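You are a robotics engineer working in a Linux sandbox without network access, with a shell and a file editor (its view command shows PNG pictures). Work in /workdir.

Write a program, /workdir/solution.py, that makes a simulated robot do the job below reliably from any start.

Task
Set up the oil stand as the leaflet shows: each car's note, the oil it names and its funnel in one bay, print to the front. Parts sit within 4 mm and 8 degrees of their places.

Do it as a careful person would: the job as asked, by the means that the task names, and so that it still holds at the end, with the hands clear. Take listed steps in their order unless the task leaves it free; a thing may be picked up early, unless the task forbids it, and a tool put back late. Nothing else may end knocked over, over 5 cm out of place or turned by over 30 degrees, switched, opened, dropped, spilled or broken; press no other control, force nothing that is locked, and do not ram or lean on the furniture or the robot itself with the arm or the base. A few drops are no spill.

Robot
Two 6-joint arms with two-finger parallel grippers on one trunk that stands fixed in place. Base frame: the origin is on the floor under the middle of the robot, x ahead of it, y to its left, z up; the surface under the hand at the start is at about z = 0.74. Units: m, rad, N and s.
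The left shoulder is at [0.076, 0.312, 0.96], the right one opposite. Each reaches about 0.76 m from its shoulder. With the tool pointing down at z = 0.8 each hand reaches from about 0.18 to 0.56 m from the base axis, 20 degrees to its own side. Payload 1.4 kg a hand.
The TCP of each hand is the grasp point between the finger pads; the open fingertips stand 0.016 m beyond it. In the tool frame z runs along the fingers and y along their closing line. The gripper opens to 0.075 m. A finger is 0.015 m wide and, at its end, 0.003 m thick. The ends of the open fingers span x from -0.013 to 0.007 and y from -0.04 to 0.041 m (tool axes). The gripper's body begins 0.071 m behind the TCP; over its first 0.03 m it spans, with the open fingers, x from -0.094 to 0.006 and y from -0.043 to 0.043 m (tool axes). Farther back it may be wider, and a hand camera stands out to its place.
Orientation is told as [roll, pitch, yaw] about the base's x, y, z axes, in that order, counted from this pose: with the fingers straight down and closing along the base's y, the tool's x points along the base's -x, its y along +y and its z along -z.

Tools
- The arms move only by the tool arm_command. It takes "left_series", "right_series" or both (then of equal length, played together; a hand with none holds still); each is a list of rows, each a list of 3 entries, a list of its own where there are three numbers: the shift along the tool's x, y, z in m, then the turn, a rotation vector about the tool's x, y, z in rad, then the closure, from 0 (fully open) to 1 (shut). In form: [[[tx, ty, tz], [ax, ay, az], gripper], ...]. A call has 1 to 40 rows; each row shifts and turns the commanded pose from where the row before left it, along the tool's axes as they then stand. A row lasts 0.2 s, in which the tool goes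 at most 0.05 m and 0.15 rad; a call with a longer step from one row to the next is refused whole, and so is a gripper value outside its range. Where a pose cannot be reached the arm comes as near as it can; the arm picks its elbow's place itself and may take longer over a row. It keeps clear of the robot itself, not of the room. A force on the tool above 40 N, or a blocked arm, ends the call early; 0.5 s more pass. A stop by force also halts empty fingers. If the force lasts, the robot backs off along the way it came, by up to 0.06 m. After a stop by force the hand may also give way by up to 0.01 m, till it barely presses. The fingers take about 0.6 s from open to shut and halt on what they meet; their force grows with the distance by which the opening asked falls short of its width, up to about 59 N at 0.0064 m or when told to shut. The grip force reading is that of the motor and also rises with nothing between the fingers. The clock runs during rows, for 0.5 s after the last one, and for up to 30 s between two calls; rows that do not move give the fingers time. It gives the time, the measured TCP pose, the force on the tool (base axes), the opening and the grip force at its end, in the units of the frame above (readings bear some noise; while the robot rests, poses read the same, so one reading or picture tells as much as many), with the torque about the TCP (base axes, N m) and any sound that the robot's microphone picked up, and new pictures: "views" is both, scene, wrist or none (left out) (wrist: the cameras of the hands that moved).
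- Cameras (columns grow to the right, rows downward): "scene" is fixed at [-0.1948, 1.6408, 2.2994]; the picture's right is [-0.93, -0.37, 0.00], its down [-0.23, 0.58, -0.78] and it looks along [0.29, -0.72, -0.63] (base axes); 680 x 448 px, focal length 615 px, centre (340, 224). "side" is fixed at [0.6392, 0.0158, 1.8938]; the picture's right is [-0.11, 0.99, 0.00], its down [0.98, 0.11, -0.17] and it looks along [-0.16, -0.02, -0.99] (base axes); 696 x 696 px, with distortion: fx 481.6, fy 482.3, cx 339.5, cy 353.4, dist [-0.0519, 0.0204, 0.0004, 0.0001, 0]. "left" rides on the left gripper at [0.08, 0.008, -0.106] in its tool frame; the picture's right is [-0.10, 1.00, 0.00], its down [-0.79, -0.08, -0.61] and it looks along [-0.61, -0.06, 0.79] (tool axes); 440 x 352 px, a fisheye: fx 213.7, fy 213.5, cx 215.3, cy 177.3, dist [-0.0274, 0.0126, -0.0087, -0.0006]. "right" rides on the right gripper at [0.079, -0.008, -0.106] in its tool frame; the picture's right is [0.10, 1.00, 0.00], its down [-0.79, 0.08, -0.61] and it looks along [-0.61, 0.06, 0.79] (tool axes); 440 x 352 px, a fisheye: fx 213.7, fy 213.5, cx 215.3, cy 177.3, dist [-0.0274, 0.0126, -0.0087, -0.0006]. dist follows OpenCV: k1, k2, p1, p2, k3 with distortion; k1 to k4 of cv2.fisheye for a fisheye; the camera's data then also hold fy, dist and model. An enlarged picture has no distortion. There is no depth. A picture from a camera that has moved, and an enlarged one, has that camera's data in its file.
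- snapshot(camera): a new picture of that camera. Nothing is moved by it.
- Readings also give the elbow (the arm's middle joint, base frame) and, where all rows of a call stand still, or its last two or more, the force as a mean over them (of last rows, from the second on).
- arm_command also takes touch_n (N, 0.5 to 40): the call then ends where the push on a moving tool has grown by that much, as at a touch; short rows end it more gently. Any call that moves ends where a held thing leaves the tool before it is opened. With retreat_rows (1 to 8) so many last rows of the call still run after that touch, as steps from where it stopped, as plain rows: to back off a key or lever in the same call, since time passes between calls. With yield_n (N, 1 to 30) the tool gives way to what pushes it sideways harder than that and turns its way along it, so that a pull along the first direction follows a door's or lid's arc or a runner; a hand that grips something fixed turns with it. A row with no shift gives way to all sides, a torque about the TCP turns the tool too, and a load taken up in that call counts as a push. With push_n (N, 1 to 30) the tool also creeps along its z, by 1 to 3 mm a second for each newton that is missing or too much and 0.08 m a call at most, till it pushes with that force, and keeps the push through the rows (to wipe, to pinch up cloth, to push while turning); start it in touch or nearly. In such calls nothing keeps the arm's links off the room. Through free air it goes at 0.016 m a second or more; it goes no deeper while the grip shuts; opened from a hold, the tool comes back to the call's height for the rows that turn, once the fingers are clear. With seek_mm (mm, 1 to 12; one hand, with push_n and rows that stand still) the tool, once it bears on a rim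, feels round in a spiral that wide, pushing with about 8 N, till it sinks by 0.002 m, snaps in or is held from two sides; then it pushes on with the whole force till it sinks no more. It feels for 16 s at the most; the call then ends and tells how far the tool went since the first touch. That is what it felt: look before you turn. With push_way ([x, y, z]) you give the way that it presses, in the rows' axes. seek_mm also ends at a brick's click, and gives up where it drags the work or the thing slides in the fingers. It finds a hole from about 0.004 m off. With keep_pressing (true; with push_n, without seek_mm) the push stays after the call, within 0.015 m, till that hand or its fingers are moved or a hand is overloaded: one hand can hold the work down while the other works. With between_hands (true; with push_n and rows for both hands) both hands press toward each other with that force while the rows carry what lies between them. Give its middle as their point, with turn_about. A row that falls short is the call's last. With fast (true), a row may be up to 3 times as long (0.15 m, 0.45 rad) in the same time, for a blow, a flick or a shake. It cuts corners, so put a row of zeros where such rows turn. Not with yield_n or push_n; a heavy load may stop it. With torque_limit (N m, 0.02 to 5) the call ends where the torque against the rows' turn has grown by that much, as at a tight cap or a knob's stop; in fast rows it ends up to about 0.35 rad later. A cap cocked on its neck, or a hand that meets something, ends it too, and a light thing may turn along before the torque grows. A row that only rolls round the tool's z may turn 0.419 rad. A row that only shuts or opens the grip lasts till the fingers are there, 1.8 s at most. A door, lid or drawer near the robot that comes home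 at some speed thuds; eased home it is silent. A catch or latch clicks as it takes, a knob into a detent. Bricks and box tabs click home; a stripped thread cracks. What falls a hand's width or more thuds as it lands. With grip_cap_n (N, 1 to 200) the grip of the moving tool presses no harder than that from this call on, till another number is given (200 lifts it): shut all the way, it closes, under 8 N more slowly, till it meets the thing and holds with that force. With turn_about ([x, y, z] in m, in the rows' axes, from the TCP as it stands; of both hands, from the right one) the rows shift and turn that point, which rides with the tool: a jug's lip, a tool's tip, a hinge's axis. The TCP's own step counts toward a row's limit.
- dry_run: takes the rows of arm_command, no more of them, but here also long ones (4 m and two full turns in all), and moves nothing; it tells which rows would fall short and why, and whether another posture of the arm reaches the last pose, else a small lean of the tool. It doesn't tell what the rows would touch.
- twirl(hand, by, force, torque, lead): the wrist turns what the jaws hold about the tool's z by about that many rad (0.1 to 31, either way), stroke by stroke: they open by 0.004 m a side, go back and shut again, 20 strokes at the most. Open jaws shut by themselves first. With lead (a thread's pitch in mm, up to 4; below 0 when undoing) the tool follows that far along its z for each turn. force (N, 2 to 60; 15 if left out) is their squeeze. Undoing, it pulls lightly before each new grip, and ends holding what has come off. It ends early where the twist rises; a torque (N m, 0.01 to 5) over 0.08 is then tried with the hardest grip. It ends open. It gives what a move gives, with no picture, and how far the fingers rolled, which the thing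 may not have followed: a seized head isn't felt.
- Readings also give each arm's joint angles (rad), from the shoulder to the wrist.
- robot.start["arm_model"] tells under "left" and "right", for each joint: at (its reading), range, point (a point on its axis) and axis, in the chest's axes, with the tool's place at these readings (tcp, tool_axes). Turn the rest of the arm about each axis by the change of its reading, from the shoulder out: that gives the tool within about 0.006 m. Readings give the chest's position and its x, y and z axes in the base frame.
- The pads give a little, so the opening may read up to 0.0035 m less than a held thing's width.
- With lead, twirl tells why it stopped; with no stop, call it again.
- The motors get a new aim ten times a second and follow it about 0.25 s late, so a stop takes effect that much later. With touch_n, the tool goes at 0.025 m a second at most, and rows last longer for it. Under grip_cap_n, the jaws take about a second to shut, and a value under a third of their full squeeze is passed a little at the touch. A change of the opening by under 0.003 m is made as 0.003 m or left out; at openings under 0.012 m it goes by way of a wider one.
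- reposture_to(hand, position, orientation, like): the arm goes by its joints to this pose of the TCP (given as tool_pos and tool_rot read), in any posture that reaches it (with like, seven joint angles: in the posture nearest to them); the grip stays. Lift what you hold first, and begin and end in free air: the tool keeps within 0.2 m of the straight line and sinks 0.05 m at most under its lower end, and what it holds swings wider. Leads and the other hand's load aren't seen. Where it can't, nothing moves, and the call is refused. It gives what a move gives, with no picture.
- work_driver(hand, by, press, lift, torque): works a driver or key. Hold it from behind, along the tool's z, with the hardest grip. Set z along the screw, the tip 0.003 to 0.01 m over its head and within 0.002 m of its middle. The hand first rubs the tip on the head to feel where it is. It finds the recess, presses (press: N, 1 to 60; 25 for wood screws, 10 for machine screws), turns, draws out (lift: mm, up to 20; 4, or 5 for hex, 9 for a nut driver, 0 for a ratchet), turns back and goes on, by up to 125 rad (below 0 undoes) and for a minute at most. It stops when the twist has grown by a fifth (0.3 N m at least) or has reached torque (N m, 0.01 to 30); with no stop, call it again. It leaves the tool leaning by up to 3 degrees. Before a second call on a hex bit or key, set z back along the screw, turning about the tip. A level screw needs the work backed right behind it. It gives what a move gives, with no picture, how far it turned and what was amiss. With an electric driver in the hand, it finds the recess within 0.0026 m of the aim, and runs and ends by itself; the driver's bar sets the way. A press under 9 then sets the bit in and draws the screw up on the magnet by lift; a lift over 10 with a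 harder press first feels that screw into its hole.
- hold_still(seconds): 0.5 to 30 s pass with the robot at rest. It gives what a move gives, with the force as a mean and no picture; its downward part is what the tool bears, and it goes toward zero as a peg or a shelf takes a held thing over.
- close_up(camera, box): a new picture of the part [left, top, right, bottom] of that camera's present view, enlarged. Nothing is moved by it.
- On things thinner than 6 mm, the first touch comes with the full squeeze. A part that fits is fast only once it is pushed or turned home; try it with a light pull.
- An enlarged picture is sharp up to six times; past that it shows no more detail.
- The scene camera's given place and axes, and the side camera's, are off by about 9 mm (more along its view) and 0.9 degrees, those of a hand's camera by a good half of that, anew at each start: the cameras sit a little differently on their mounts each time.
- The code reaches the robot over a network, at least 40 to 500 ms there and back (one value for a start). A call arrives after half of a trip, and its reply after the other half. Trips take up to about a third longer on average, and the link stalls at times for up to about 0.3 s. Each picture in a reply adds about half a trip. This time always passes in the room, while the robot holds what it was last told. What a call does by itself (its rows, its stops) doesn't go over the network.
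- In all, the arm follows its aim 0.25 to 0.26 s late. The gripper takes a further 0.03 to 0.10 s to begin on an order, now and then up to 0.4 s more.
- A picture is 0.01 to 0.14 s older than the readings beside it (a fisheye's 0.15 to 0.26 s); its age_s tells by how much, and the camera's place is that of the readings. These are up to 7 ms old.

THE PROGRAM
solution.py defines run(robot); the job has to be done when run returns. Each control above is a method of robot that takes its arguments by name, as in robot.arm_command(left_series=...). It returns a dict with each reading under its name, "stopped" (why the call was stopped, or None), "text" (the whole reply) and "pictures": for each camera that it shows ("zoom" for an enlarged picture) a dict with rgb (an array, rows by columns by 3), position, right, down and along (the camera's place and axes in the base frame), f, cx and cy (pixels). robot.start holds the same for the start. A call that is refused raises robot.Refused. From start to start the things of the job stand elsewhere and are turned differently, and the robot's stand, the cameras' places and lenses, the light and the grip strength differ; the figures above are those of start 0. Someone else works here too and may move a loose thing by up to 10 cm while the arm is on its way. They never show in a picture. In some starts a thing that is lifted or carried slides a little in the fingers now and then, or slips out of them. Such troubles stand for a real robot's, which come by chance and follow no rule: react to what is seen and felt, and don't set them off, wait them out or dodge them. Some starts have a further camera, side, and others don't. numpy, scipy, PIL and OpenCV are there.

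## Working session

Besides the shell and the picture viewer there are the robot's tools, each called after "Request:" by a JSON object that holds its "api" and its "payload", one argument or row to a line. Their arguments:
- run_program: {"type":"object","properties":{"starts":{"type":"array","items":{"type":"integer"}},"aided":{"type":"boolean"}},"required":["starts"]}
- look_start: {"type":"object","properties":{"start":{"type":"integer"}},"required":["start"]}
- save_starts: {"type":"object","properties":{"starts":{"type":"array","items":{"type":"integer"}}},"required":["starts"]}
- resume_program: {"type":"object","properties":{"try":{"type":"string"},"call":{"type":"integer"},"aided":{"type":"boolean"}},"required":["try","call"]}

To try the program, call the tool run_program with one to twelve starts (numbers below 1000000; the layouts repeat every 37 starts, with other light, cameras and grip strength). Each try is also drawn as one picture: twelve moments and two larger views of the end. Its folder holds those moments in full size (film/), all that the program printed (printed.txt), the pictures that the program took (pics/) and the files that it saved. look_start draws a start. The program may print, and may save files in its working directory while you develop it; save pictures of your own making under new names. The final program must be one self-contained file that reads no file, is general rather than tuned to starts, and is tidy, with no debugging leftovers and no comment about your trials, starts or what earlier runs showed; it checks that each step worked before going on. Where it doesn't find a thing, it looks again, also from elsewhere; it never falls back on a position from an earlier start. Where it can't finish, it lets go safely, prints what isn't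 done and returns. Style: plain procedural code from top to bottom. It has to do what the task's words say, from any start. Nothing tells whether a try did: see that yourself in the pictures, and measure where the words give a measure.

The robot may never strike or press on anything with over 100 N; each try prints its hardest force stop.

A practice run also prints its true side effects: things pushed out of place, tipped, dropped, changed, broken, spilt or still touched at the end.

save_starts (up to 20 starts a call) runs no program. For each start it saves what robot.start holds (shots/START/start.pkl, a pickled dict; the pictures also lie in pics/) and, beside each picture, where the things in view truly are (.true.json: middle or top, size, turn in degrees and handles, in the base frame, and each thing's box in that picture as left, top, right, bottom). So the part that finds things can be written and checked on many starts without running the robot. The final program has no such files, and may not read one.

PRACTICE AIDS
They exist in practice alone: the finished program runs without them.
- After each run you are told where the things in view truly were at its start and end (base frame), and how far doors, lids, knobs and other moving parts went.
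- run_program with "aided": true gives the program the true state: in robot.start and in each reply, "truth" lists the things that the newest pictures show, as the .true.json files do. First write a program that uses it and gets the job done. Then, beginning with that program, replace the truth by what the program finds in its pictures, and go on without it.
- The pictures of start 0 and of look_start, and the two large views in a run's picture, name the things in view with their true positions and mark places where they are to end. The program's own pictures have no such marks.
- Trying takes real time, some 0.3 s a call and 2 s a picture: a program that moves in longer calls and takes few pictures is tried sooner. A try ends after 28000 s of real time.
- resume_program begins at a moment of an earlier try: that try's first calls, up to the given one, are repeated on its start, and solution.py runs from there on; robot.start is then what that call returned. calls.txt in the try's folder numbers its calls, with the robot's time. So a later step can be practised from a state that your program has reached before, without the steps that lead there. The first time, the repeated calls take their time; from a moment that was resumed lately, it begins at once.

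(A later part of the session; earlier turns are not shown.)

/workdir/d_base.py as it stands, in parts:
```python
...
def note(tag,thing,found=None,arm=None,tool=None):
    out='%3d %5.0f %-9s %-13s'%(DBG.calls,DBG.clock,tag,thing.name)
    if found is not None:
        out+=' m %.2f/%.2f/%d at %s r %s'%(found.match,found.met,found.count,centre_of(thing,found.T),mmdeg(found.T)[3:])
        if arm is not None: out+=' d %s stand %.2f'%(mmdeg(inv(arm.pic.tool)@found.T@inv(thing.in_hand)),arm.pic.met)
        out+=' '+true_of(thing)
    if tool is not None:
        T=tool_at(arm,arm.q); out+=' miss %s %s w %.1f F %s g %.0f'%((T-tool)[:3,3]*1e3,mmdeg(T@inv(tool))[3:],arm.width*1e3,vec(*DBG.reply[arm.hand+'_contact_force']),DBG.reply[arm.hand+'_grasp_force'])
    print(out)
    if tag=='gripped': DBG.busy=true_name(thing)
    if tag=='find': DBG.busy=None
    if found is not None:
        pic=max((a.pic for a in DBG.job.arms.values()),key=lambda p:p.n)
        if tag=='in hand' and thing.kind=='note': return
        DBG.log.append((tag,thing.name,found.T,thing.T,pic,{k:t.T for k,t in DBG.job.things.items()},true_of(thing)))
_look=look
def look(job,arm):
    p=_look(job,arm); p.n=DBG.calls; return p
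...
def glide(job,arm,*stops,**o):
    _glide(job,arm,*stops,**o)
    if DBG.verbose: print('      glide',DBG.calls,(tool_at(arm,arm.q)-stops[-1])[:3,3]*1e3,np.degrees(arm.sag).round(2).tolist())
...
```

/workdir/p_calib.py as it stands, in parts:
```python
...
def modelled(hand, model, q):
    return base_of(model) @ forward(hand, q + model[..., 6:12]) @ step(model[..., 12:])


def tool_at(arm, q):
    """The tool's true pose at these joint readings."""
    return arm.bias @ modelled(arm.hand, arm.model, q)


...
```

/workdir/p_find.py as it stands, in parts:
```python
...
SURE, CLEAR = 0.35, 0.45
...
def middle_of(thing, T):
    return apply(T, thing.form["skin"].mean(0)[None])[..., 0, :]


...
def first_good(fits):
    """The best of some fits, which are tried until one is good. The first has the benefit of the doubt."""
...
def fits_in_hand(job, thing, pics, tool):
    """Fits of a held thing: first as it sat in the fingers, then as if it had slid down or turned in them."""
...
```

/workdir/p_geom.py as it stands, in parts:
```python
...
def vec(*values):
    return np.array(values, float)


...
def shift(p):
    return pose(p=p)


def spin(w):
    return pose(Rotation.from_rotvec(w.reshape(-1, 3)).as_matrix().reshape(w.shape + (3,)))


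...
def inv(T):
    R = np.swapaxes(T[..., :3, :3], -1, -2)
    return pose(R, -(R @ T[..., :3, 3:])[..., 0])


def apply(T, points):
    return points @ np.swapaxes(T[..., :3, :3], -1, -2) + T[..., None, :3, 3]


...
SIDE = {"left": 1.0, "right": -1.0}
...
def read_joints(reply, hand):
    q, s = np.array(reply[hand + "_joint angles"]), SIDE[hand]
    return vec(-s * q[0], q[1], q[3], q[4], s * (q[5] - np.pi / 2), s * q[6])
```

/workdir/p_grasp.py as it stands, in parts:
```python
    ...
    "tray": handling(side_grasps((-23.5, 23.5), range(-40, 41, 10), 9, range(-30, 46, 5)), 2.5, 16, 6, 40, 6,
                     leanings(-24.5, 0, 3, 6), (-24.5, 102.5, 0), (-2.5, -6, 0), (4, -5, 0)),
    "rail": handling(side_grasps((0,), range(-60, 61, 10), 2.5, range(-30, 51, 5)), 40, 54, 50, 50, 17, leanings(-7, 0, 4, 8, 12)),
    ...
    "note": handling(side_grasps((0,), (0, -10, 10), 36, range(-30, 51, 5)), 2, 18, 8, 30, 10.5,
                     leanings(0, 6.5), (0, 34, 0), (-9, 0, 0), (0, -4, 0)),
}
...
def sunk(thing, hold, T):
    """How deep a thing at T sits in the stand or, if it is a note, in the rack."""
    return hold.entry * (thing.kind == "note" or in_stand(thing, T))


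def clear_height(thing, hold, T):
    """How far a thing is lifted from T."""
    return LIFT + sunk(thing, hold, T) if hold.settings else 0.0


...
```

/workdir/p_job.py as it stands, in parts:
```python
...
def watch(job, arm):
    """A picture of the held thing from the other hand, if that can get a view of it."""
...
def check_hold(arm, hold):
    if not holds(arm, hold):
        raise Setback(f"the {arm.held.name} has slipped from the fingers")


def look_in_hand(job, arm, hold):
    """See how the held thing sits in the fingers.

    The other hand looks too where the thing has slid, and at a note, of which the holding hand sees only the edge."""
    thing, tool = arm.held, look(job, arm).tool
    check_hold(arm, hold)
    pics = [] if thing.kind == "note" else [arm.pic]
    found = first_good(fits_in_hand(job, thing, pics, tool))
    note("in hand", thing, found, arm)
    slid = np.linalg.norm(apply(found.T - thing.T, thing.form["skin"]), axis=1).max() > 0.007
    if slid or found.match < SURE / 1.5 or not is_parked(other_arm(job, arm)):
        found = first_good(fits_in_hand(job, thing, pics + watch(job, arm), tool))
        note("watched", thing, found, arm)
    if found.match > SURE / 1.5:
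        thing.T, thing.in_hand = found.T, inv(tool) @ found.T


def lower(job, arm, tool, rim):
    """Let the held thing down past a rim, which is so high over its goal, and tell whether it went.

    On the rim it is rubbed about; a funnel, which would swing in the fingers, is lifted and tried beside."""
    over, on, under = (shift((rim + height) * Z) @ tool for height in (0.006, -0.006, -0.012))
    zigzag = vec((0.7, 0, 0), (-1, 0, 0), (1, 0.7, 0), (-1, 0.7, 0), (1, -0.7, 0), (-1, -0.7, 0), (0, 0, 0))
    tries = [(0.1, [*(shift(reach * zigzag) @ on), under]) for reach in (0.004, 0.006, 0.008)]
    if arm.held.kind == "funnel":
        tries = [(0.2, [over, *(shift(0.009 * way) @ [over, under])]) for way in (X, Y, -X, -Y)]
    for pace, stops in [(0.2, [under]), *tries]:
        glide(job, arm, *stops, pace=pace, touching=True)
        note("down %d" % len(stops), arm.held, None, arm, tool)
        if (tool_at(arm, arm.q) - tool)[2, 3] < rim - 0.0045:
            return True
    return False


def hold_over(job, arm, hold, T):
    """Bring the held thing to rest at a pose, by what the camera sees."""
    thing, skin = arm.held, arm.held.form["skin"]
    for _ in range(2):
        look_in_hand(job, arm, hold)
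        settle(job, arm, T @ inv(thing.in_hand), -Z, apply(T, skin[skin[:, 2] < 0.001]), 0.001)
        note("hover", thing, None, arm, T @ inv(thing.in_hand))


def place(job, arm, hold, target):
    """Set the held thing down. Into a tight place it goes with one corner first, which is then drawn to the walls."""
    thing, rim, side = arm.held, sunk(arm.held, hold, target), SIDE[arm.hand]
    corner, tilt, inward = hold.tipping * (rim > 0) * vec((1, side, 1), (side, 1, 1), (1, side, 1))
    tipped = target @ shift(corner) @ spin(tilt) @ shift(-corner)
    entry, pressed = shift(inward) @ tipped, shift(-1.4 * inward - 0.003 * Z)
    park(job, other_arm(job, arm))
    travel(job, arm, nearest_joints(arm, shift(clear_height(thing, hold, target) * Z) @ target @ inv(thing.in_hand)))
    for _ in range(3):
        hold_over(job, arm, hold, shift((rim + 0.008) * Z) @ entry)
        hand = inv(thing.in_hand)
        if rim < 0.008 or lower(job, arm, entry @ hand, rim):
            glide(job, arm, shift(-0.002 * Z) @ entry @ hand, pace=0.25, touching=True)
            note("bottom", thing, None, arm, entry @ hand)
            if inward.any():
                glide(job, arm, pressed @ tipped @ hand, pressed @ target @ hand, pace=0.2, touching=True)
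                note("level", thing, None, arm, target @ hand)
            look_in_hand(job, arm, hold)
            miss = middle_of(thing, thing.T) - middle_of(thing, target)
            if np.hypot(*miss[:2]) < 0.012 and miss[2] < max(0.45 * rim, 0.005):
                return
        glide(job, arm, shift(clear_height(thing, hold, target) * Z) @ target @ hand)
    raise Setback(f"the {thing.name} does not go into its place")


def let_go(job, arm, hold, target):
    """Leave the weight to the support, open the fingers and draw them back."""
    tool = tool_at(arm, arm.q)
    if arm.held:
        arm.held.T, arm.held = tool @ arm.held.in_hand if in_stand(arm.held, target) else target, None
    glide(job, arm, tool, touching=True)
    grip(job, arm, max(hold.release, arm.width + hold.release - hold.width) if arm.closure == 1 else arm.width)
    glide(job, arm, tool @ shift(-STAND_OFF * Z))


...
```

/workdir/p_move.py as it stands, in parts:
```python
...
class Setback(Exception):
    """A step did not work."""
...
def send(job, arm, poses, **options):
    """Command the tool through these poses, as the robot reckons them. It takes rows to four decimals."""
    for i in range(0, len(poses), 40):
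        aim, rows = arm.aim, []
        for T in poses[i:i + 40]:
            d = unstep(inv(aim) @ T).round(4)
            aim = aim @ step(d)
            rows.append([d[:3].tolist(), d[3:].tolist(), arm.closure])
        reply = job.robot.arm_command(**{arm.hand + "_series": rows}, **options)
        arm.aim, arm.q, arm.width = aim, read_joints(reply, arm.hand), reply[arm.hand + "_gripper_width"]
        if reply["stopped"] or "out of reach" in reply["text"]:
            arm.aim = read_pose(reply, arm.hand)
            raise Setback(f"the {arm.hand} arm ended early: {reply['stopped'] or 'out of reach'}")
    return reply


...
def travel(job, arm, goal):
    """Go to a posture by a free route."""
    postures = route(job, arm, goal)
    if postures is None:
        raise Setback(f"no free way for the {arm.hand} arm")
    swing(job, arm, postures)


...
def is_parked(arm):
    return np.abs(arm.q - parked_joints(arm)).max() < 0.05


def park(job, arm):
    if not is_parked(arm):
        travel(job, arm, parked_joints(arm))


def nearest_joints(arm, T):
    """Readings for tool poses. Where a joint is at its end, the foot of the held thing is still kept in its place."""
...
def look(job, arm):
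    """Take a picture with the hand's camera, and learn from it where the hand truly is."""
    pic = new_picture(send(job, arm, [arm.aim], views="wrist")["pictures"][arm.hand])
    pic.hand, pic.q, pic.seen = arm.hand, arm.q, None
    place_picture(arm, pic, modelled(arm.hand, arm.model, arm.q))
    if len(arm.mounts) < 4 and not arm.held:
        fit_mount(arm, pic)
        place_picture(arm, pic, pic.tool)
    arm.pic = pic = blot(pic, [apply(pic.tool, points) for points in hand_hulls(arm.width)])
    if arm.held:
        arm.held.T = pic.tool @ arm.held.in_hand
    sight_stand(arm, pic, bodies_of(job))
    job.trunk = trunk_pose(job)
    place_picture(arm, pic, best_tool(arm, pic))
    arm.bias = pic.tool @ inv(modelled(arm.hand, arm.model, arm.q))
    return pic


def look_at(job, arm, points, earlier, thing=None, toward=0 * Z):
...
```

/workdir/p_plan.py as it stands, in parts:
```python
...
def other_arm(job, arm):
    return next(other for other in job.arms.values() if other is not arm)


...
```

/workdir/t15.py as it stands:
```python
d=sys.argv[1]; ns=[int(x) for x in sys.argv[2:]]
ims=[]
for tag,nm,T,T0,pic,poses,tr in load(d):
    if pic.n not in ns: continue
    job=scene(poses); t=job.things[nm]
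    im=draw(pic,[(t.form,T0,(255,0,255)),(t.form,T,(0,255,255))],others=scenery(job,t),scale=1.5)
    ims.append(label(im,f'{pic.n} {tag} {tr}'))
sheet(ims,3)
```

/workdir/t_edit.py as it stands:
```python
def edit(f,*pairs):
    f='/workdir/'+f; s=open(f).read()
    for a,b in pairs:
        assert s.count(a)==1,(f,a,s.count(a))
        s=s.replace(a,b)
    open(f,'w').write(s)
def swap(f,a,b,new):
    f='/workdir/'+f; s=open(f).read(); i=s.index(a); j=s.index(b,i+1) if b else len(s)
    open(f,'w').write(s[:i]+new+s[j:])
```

Request:
{"api": "resume_program", "payload": {
  "try": "027_start10",
  "call": 392,
  "aided": true
}}

```text
start 10: the program ran to its end; ended at 1367 s after 89 calls; force stops 0; side effects: none; picture: runs/028_start10/film.png
truly, at the start (base frame, m): drip tray middle [0.414, -0.015, 0.749], turned -85.0 degrees; funnel rail middle [0.322, -0.12, 0.746], turned -82.0 degrees; orange oil note middle [0.51, 0.165, 0.768], turned -90.0 degrees; small grey oil bottle middle [0.633, 0.146, 0.813], turned -57.0 degrees; small orange funnel middle [0.545, -0.282, 0.76], turned 33.0 degrees; blue oil note middle [0.468, 0.165, 0.768], turned -90.0 degrees; small blue oil bottle middle [0.67, 0.251, 0.813], turned -46.0 degrees; small blue funnel middle [0.63, -0.282, 0.76], turned 33.0 degrees; green oil note middle [0.552, 0.165, 0.768], turned -90.0 degrees; small green oil bottle middle [0.76, -0.336, 0.813], turned -159.0 degrees; small green funnel middle [0.45, -0.282, 0.76], turned 147.0 degrees; measuring glass middle [0.32, -0.496, 0.782], turned -90.0 degrees; measuring glass middle [0.32, -0.428, 0.782], turned -90.0 degrees; measuring glass middle [0.385, -0.496, 0.782], turned -90.0 degrees; measuring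 glass middle [0.385, -0.428, 0.782], turned -90.0 degrees; green flow cup middle [0.459, -0.496, 0.771], turned -90.0 degrees
truly, at the end (base frame, m): drip tray middle [0.585, -0.051, 0.759], turned -90.0 degrees; funnel rail middle [0.585, -0.05, 0.854], turned -90.0 degrees; orange oil note middle [0.434, 0.023, 0.747], turned -78.0 degrees; small grey oil bottle middle [0.525, 0.027, 0.823], turned -88.0 degrees; small orange funnel middle [0.585, 0.022, 0.845], turned -85.0 degrees; blue oil note middle [0.468, 0.165, 0.768], turned -90.0 degrees; small blue oil bottle middle [0.525, -0.05, 0.823], turned -87.0 degrees; small blue funnel middle [0.585, -0.055, 0.845], turned -89.0 degrees; green oil note middle [0.552, 0.165, 0.768], turned -90.0 degrees; small green oil bottle middle [0.525, -0.128, 0.823], turned -89.0 degrees; small green funnel middle [0.585, -0.133, 0.845], turned -90.0 degrees; measuring glass middle [0.385, -0.428, 0.782], turned -90.0 degrees; measuring glass middle [0.32, -0.428, 0.782], turned -90.0 degrees; orange flow cup middle [0.459, -0.428, 0.771], turned -90.0 degrees; measuring glass middle [0.385, -0.496, 0.782], turned -90.0 degrees; measuring glass middle [0.32, -0.496, 0.782], turned -90.0 degrees
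truly, parts that move: spray bottle trigger turns from 0 (shut) to 20 (open) degrees: -0 at the start, -0 to -0 on the way, -0 at the end
196 at [-65.7  70.2  80.2] r [ 9.4 -2.8  4.4] true [-101.5   73.     7. ] yaw -78 tilt 102
476  1347 find      orange note   m 0.29/0.33/346 at [ 276.5 -307.     1. ] r [ 67.8  70.2 -67.8] true [-101.5   73.     7. ] yaw -78 tilt 102
479  1359 find      orange note   m 0.44/0.55/61 at [ -44.3 -345.1    1. ] r [-72.7  67.   72.7] true [-101.5   73.     7. ] yaw -78 tilt 102
481  1367 find      orange note   m 0.50/0.50/118 at [ -55.9 -344.1    1. ] r [-69.7  69.   69.7] true [-101.5   73.     7. ] yaw -78 tilt 102
PLAN call 481 orange note set cost inf left yaw -90 lean -30 y -1 to [-60.5  78.   10.4   0.   -6.5   0. ]
Traceback (most recent call last):
  File "solution.py", line 1788, in run
    work(job,[t for t in job.things.values() if t.goal is not None])
    ~~~~^^^^^^^^^^^^^^^^^^^^^^^^^^^^^^^^^^^^^^^^^^^^^^^^^^^^^^^^^^^^
  File "solution.py", line 1699, in work
    set_part(job, part)
    ~~~~~~~~^^^^^^^^^^^
  File "solution.py", line 1677, in set_part
    raise Setback(f"the {part.name} could not be set")
<run_path>.Setback: the orange note could not be set
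CPU 17 CLOCK 1367
========================================================================================================================================================================================================================================================================================================================================================================================================================================================================================================================================================================================================================================================================================================================================================================================================================================================================================================================================================================================================================================================================================================================================================================================================================================================================================================================================================================================================================================================
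```

```bash
cd /workdir; ./pr 028_start10 | cut -c1-190; ./mk t15.py 028_start10 $(./pr 028_start10 watched | cut -d' ' -f1 | head -9)
```

```text
PLAN call 392 orange note set cost 0.8 left yaw -90 lean 35 y -1 to [-60.5 78 10.4 0 -6.5 0.]
396 1140 pre-grasp orange note m 0.66/0.66/40 at [-26.2 217.4 28.] r [-0 0 0.1] true [-25.5 215 28.] yaw -90 tilt 0
399 1145 gripped orange note miss [-0.5 1.1 -2.1] [0.1 0.2 0.3] w 1.5 F [0.1 0.1 -0.3] g 30
402 1152 in hand orange note m 0.00/0.00/0 at [-65.7 77.6 66.5] r [-0 -6.1 0.] d [-0.4 -1.8 0.7 0.2 -0.2 0.] stand 0.74 true [-63.5 77 67.] yaw -90 tilt 6
404 1159 watched orange note m 0.87/0.87/108 at [-66.3 76.7 66.9] r [-0.6 -5 -0.2] d [-1.1 -1.8 0.8 1.2 -0.8 -0.5] stand 0.74 true [-64.5 77 67.] yaw -90 tilt 6
408 1168 hover orange note miss [1.1 0.3 -0.6] [0.1 0.1 0.1] w 1.5 F [0.4 0.3 -0.8] g 30
409 1169 in hand orange note m 0.00/0.00/0 at [-64 77.7 56.6] r [-9 -6.2 -0.6] d [0 -0.6 1.1 0.2 -0.1 -0.1] stand 0.73 true [-60.5 78 58.] yaw -90 tilt 11
410 1171 watched orange note m 0.94/0.94/108 at [-63.1 78.1 58.7] r [-9.1 -8.3 -0.8] d [-1 -0.3 -0.7 -1.2 -0.3 1.4] stand 0.73 true [-60.5 78 58.] yaw -90 tilt 11
414 1180 hover orange note miss [0.2 -0.7 0.4] [-0.1 0.1 -0.2] w 1.5 F [-1.7 0.2 0.7] g 30
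415 1181 down 1 orange note miss [1.1 -1.5 11.5] [-0.5 -0.1 0.4] w 1.5 F [-2 1.3 5.1] g 31
417 1194 down 8 orange note miss [5.9 -1.8 11.4] [-1.1 -1.2 0.1] w 1.5 F [-2.4 0.8 5.4] g 30
419 1208 down 8 orange note miss [5.7 -3 11.9] [-0.9 -1.6 -0.1] w 1.5 F [-0.4 0.7 4.7] g 30
421 1224 down 8 orange note miss [8.1 -2.1 4.2] [-0.1 -2.3 0.4] w 1.5 F [0.6 -0.3 1.4] g 30
422 1226 bottom orange note miss [8.5 -0.9 2.4] [0 -2.1 0.1] w 1.5 F [0.3 1 -0.5] g 30
423 1230 level orange note miss [8 5 1.] [-0.5 -1.6 0.1] w 1.5 F [-0.7 0.1 -0.1] g 31
424 1232 in hand orange note m 0.00/0.00/0 at [-55.1 82.2 34.7] r [-0.6 -8 0.] d [-0.1 -1.1 0.7 0.2 -0 -0.] stand 0.73 true [-51.5 83 34.] yaw -89 tilt 8
425 1233 watched orange note m 0.91/0.91/64 at [-54.6 82.4 36.3] r [0.3 -9 0.1] d [-1.2 -1 -0.6 -0.7 0.8 0.5] stand 0.73 true [-51.5 83 34.] yaw -89 tilt 8
430 1240 find orange note m 0.44/0.64/99 at [-65.8 83.7 22.9] r [3.7 -4.3 5.7] true [-57.5 82 28.] yaw -90 tilt 45
PLAN call 430 orange note set cost 1.0 left yaw -90 lean 40 y 9 to [-60.5 78 10.4 0 -6.5 0.]
434 1249 pre-grasp orange note m 0.33/0.76/13 at [-67.3 84.2 21.6] r [4 -5.8 8.6] true [-57.5 82 28.] yaw -90 tilt 45
MOVED 438 orange oil note [-57.5 82 28.] -90.0 at 437 -> [-48.5 80 34.] -83.0 10
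438 1257 gripped orange note miss [15.2 -4.7 10.8] [-0.8 -3.9 -0.4] w 1.1 F [1.4 0.8 2.2] g 28
441 1262 in hand orange note m 0.00/0.00/0 at [-63 79.6 67.3] r [0.4 -6 0.4] d [1 0.3 -0.1 -0 0.1 -0.1] stand 0.74 true [-64.5 71 76.] yaw -90 tilt 7
443 1267 watched orange note m 0.96/0.96/102 at [-64 71.4 76.4] r [-2.5 -6.6 -0.9] d [-9.3 0 -2.6 0.2 -2.9 1.2] stand 0.74 true [-63.5 71 76.] yaw -90 tilt 7
445 1272 hover orange note miss [-0 -0.9 0.4] [0.1 0.2 -0.1] w 1.1 F [0.9 0.1 0.7] g 28
446 1273 in hand orange note m 0.00/0.00/0 at [-63.5 77.9 58.] r [-8.8 -6.3 -0.5] d [-0.8 -0.1 1 0.1 -0.2 0.1] stand 0.73 true [-63.5 79 58.] yaw -90 tilt 10
447 1274 watched orange note m 0.95/0.95/102 at [-63.8 78.8 58.2] r [-9.3 -5.5 -0.2] d [-0.2 -0.2 0.2 0.4 -0.6 -0.7] stand 0.73 true [-63.5 79 58.] yaw -90 tilt 10
451 1283 hover orange note miss [1.1 1.2 1.4] [-0.1 0.1 0.] w 1.1 F [0.4 0.6 0.5] g 28
452 1285 down 1 orange note miss [0.3 -0.6 0.2] [-0.2 0.2 0.] w 1.1 F [-1.1 0.9 2.4] g 28
453 1286 bottom orange note miss [0.3 -0.6 0.3] [-0.3 -0.2 -0.] w 1.1 F [0.2 1.4 3.9] g 27
454 1290 level orange note miss [0.7 -0.3 8.5] [-2.3 -0.1 -0.6] w 1.1 F [-3.1 1.4 5.1] g 28
455 1291 in hand orange note m 0.00/0.00/0 at [-63.5 74.4 43.5] r [-2.5 -6.5 -0.6] d [-0.2 -0.6 0.8 0 0 0.] stand 0.72 true [-62.5 76 44.] yaw -90 tilt 7
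456 1293 watched orange note m 0.85/0.85/76 at [-63.8 75 44.6] r [-2.8 -5.9 -0.1] d [-0.2 -0.6 -0.5 0.2 -0.3 -0.7] stand 0.72 true [-62.5 76 44.] yaw -90 tilt 7
458 1296 in hand orange note m 0.00/0.00/0 at [-64.5 75.4 65.3] r [-0.4 -6 0.5] d [-0.4 -0.4 -0.2 0 -0.1 -0.] stand 0.75 true [-62.5 76 64.] yaw -89 tilt 7
459 1297 watched orange note m 0.95/0.95/102 at [-64.2 75.3 65.] r [0.3 -6.7 0.1] d [-0.7 -0.3 0.2 -0.3 0.6 0.8] stand 0.75 true [-62.5 76 64.] yaw -89 tilt 7
 STOP call 461 stopped in row 6 (left hand): the held thing left the tool; the commanded pose is now the measured one
SETBACK the left arm ended early: stopped in row 6 (left hand): the held thing left the tool; the commanded pose is now the measured one
466 1309 find orange note m 0.19/0.23/35 at [-67.6 75.3 63.7] r [0.3 -9.2 4.7] true [-101.5 73 7.] yaw -78 tilt 102
469 1323 find orange note m 0.39/0.49/50 at [299.4 -350 1.] r [-69.6 69.1 69.6] true [-101.5 73 7.] yaw -78 tilt 102
471 1329 find orange note m 0.34/0.34/80 at [298.1 -347.8 1.] r [-63.2 73 63.2] true [-101.5 73 7.] yaw -78 tilt 102
473 1334 find orange note m 0.12/0.26/196 at [-65.7 70.2 80.2] r [9.4 -2.8 4.4] true [-101.5 73 7.] yaw -78 tilt 102
476 1347 find orange note m 0.29/0.33/346 at [276.5 -307 1.] r [67.8 70.2 -67.8] true [-101.5 73 7.] yaw -78 tilt 102
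479 1359 find orange note m 0.44/0.55/61 at [-44.3 -345.1 1.] r [-72.7 67 72.7] true [-101.5 73 7.] yaw -78 tilt 102
481 1367 find orange note m 0.50/0.50/118 at [-55.9 -344.1 1.] r [-69.7 69 69.7] true [-101.5 73 7.] yaw -78 tilt 102
PLAN call 481 orange note set cost inf left yaw -90 lean -30 y -1 to [-60.5 78 10.4 0 -6.5 0.]
<run_path>.Setback: the orange note could not be set
CPU 17 CLOCK 1367
```

View /workdir/v/a.png

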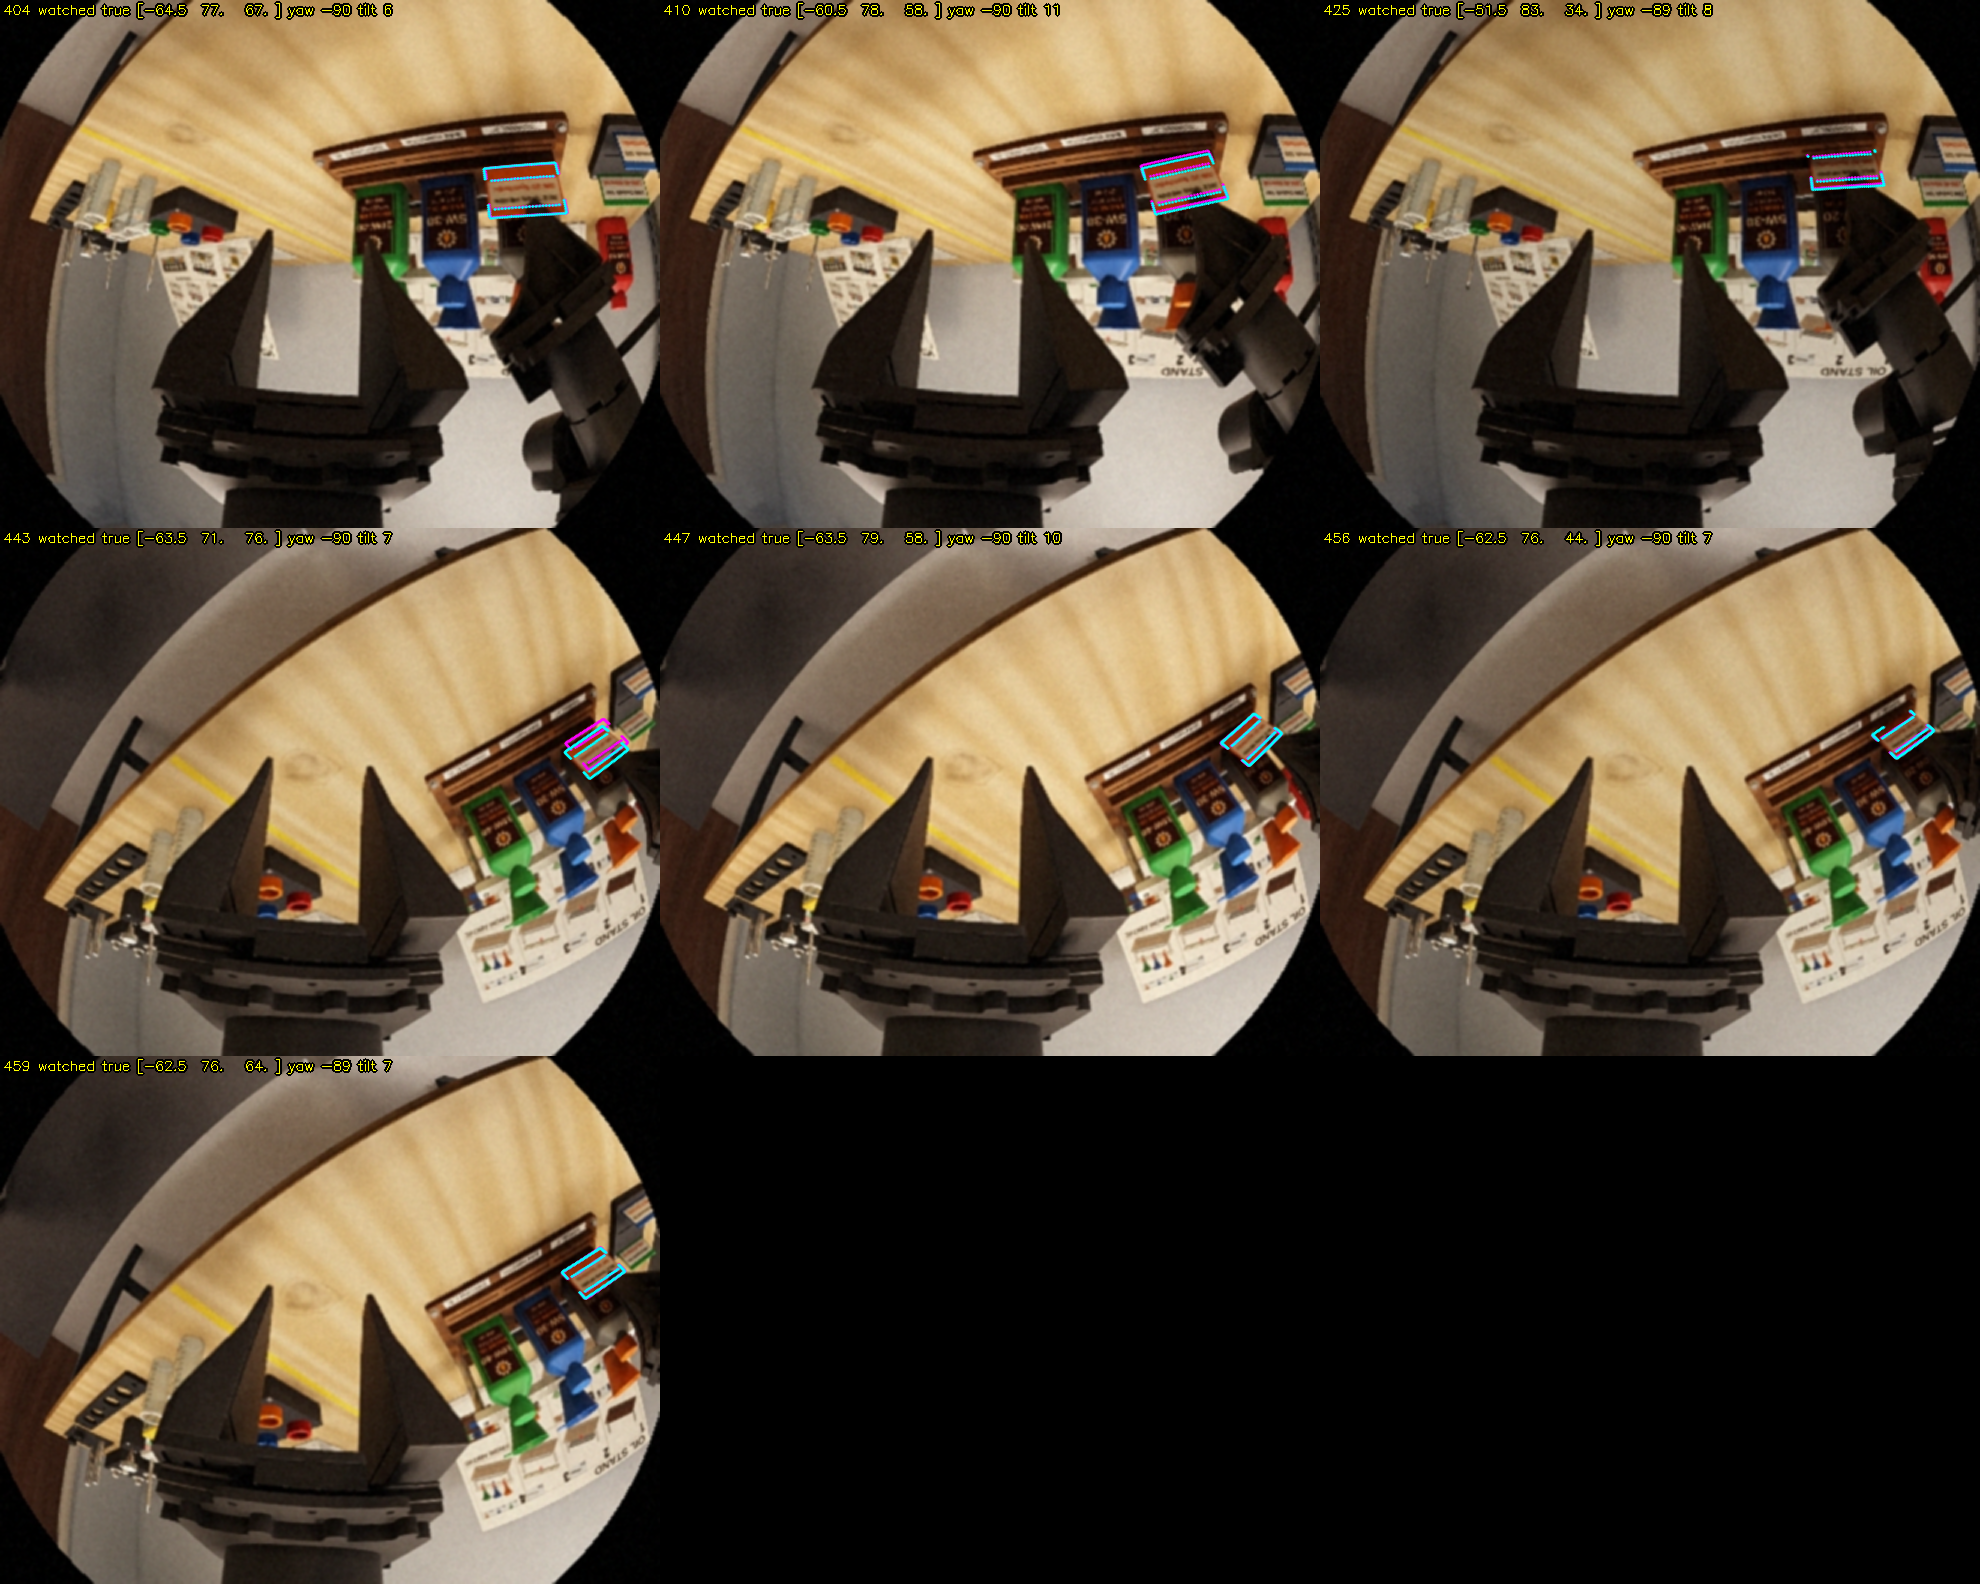

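```bash
cd /workdir && cat > t4e.py <<'E'
from t_edit import *
edit('p_move.py',('''    if arm.held:
        arm.held.T = pic.tool @ arm.held.in_hand
    sight_stand''','''    sight_stand'''),
('''    arm.bias = pic.tool @ inv(modelled(arm.hand, arm.model, arm.q))
''','''    arm.bias = pic.tool @ inv(modelled(arm.hand, arm.model, arm.q))
    if arm.held:
        arm.held.T = pic.tool @ arm.held.in_hand
'''),
('''        arm.aim, arm.q, arm.width = aim, read_joints(reply, arm.hand), reply[arm.hand + "_gripper_width"]
''','''        arm.aim, arm.q, arm.width = aim, read_joints(reply, arm.hand), reply[arm.hand + "_gripper_width"]
        if arm.held:
            arm.held.T = tool_at(arm, arm.q) @ arm.held.in_hand
'''))
swap('p_job.py','def look_in_hand(','def hold_over(','''def look_in_hand(job, arm, hold):
    """See how the held thing sits in the fingers.

    The other hand looks too where the thing has slid, and at a note, of which the holding hand sees only the edge."""
    thing, pics = arm.held, [look(job, arm)]
    check_hold(arm, hold)
    found = first_good(fits_in_hand(job, thing, pics, arm.pic.tool))
    note("in hand", thing, found, arm)
    slid = np.linalg.norm(apply(found.T - thing.T, thing.form["skin"]), axis=1).max() > 0.007
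    if slid or found.match < SURE / 1.5 or thing.kind == "note" or not is_parked(other_arm(job, arm)):
        pics += watch(job, arm)
        found = first_good(fits_in_hand(job, thing, pics, arm.pic.tool))
        note("watched", thing, found, arm)
    if found.match > SURE / 1.5 and (thing.kind != "note" or len(pics) == 2):
        thing.T, thing.in_hand = found.T, inv(arm.pic.tool) @ found.T


def lower(job, arm, tool, rim):
    """Let the held thing down past a rim, which is so high over its goal, and tell whether it went.

    On the rim it is rubbed about; a funnel, which would swing in the fingers, is lifted and tried beside."""
    depth = min(0.3 * rim, 0.006)
    over, on, under = (shift((rim + k * depth) * Z) @ tool for k in (1, -1, -2.3))
    zigzag = vec((0.7, 0, 0), (-1, 0, 0), (1, 0.7, 0), (-1, 0.7, 0), (1, -0.7, 0), (-1, -0.7, 0), (0, 0, 0))
    tries = [(0.15, [on, *(shift(k * depth * zigzag) @ on), under]) for k in (1.1, 1.6)]
    if arm.held.kind == "funnel":
        tries = [(0.2, [over, *(shift(0.009 * way) @ [over, under])]) for way in (X, Y, -X, -Y)]
    for pace, stops in [(0.2, [under]), *tries]:
        glide(job, arm, *stops, pace=pace, touching=True)
        note("down %d" % len(stops), arm.held, None, arm, tool)
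        if (tool_at(arm, arm.q) - tool)[2, 3] < rim - depth:
            return True
    return False


''')
swap('p_job.py','def place(','def let_go(','''def place(job, arm, hold, target):
    """Set the held thing down, and see that it is down.

    Into a tight place it goes with one corner first, which is then drawn to the walls."""
    thing, rim, side = arm.held, sunk(arm.held, hold, target), SIDE[arm.hand]
    corner, tilt, inward = hold.tipping * (rim > 0) * vec((1, side, 1), (side, 1, 1), (1, side, 1))
    tipped = target @ shift(corner) @ spin(tilt) @ shift(-corner)
    entry, pressed = shift(inward * (1, 1, 0)) @ tipped, shift(inward * (-1.2, -1.2, 1))
    way = [shift(inward) @ tipped, pressed @ tipped, pressed @ target] if inward.any() else []
    above = shift(clear_height(thing, hold, target) * Z) @ target
    park(job, other_arm(job, arm))
    travel(job, arm, nearest_joints(arm, above @ inv(thing.in_hand)))
    for _ in range(3):
        hold_over(job, arm, hold, shift((rim + 0.008) * Z) @ entry)
        hand = inv(thing.in_hand)
        if rim < 0.008 or lower(job, arm, entry @ hand, rim):
            glide(job, arm, *([*way, shift(-0.002 * Z) @ target] @ hand), pace=0.22, touching=True)
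            note("bottom", thing, None, arm, target @ hand)
            look_in_hand(job, arm, hold)
            miss = middle_of(thing, thing.T) - middle_of(thing, target)
            if miss[2] < max(0.45 * rim, 0.005) and np.hypot(*miss[:2]) < (0.012 if thing.kind == "funnel" or not rim else 0.006):
                return
        glide(job, arm, shift(clear_height(thing, hold, target) * Z) @ tool_at(arm, arm.q))
    raise Setback(f"the {thing.name} does not go into its place")


''')
edit('p_grasp.py',('(-2.5, -6, 0), (4, -5, 0))','(-2.5, -6, 0), (4.5, -5.5, -2.5))'),('(-9, 0, 0), (0, -4, 0))','(-9, 0, 0), (0, -4, 3))'))
edit('d_base.py',("""        if tag=='in hand' and thing.kind=='note': return
""",""))
E
python t4e.py; ./res 027_start10 392
```

```text
(no output)
```

Request:
{"api": "resume_program", "payload": {
  "try": "027_start10",
  "call": 392,
  "aided": true
}}

```text
start 10: the program ran to its end; ended at 2295 s after 312 calls; force stops 0; side effects: none; picture: runs/029_start10/film.png
truly, at the start (base frame, m): drip tray middle [0.414, -0.015, 0.749], turned -85.0 degrees; funnel rail middle [0.322, -0.12, 0.746], turned -82.0 degrees; orange oil note middle [0.51, 0.165, 0.768], turned -90.0 degrees; small grey oil bottle middle [0.633, 0.146, 0.813], turned -57.0 degrees; small orange funnel middle [0.545, -0.282, 0.76], turned 33.0 degrees; blue oil note middle [0.468, 0.165, 0.768], turned -90.0 degrees; small blue oil bottle middle [0.67, 0.251, 0.813], turned -46.0 degrees; small blue funnel middle [0.63, -0.282, 0.76], turned 33.0 degrees; green oil note middle [0.552, 0.165, 0.768], turned -90.0 degrees; small green oil bottle middle [0.76, -0.336, 0.813], turned -159.0 degrees; small green funnel middle [0.45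, -0.282, 0.76], turned 147.0 degrees; measuring glass middle [0.32, -0.496, 0.782], turned -90.0 degrees; measuring glass middle [0.32, -0.428, 0.782], turned -90.0 degrees; measuring glass middle [0.385, -0.496, 0.782], turned -90.0 degrees; measuring glass middle [0.385, -0.428, 0.782], turned -90.0 degrees; green flow cup middle [0.459, -0.496, 0.771], turned -90.0 degrees
truly, at the end (base frame, m): drip tray middle [0.585, -0.051, 0.759], turned -90.0 degrees; funnel rail middle [0.585, -0.05, 0.854], turned -90.0 degrees; orange oil note middle [0.473, 0.027, 0.774], turned -90.0 degrees; small grey oil bottle middle [0.525, 0.027, 0.823], turned -88.0 degrees; small orange funnel middle [0.585, 0.022, 0.845], turned -85.0 degrees; blue oil note middle [0.465, 0.14, 0.776], turned -92.0 degrees; small blue oil bottle middle [0.525, -0.05, 0.823], turned -87.0 degrees; small blue funnel middle [0.585, -0.055, 0.845], turned -89.0 degrees; green oil note middle [0.552, 0.165, 0.768], turned -90.0 degrees; small green oil bottle middle [0.525, -0.128, 0.823], turned -89.0 degrees; small green funnel middle [0.585, -0.133, 0.845], turned -90.0 degrees; measuring glass middle [0.32, -0.428, 0.782], turned -90.0 degrees; measuring glass middle [0.385, -0.428, 0.782], turned -90.0 degrees; orange flow cup middle [0.459, -0.428, 0.771], turned -90.0 degrees; spray bottle middle [0.609, 0.52, 1.083], turned -70.0 degrees
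truly, parts that move: spray bottle trigger turns from 0 (shut) to 20 (open) degrees: -0 at the start, -0 to -0 on the way, -0 at the end
   0.   0.6] true [-70.5 190.   36. ] yaw -92 tilt 17
695  2258 find      blue note     m 0.15/0.37/339 at [-69.6 216.5  28. ] r [-0.   0.   0.4] true [-70.5 190.   36. ] yaw -92 tilt 17
698  2271 find      blue note     m 0.11/0.35/429 at [-69.4 215.8  28. ] r [-0.   0.   0.1] true [-70.5 190.   36. ] yaw -92 tilt 17
700  2279 find      blue note     m 0.10/0.34/444 at [-69.4 215.7  28. ] r [-0.   0.   0.2] true [-70.5 190.   36. ] yaw -92 tilt 17
702  2288 find      blue note     m 0.08/0.32/533 at [-69.4 215.6  28. ] r [-0.   0.   0.1] true [-70.5 190.   36. ] yaw -92 tilt 17
SETBACK the blue note is not to be found
Traceback (most recent call last):
  File "solution.py", line 1791, in run
    work(job,[t for t in job.things.values() if t.goal is not None])
    ~~~~^^^^^^^^^^^^^^^^^^^^^^^^^^^^^^^^^^^^^^^^^^^^^^^^^^^^^^^^^^^^
  File "solution.py", line 1703, in work
    set_part(job, part)
    ~~~~~~~~^^^^^^^^^^^
  File "solution.py", line 1681, in set_part
    raise Setback(f"the {part.name} could not be set")
<run_path>.Setback: the blue note could not be set
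CPU 213 CLOCK 2295
========================================================================================================================================================================================================================================================================================================================================================================================================================================================================================================================================================================================================================================================================================================================================================================================================================================================================================================================================================================================================================================================================================================================================================================================================================================================================================================================================================================================================================================================
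```

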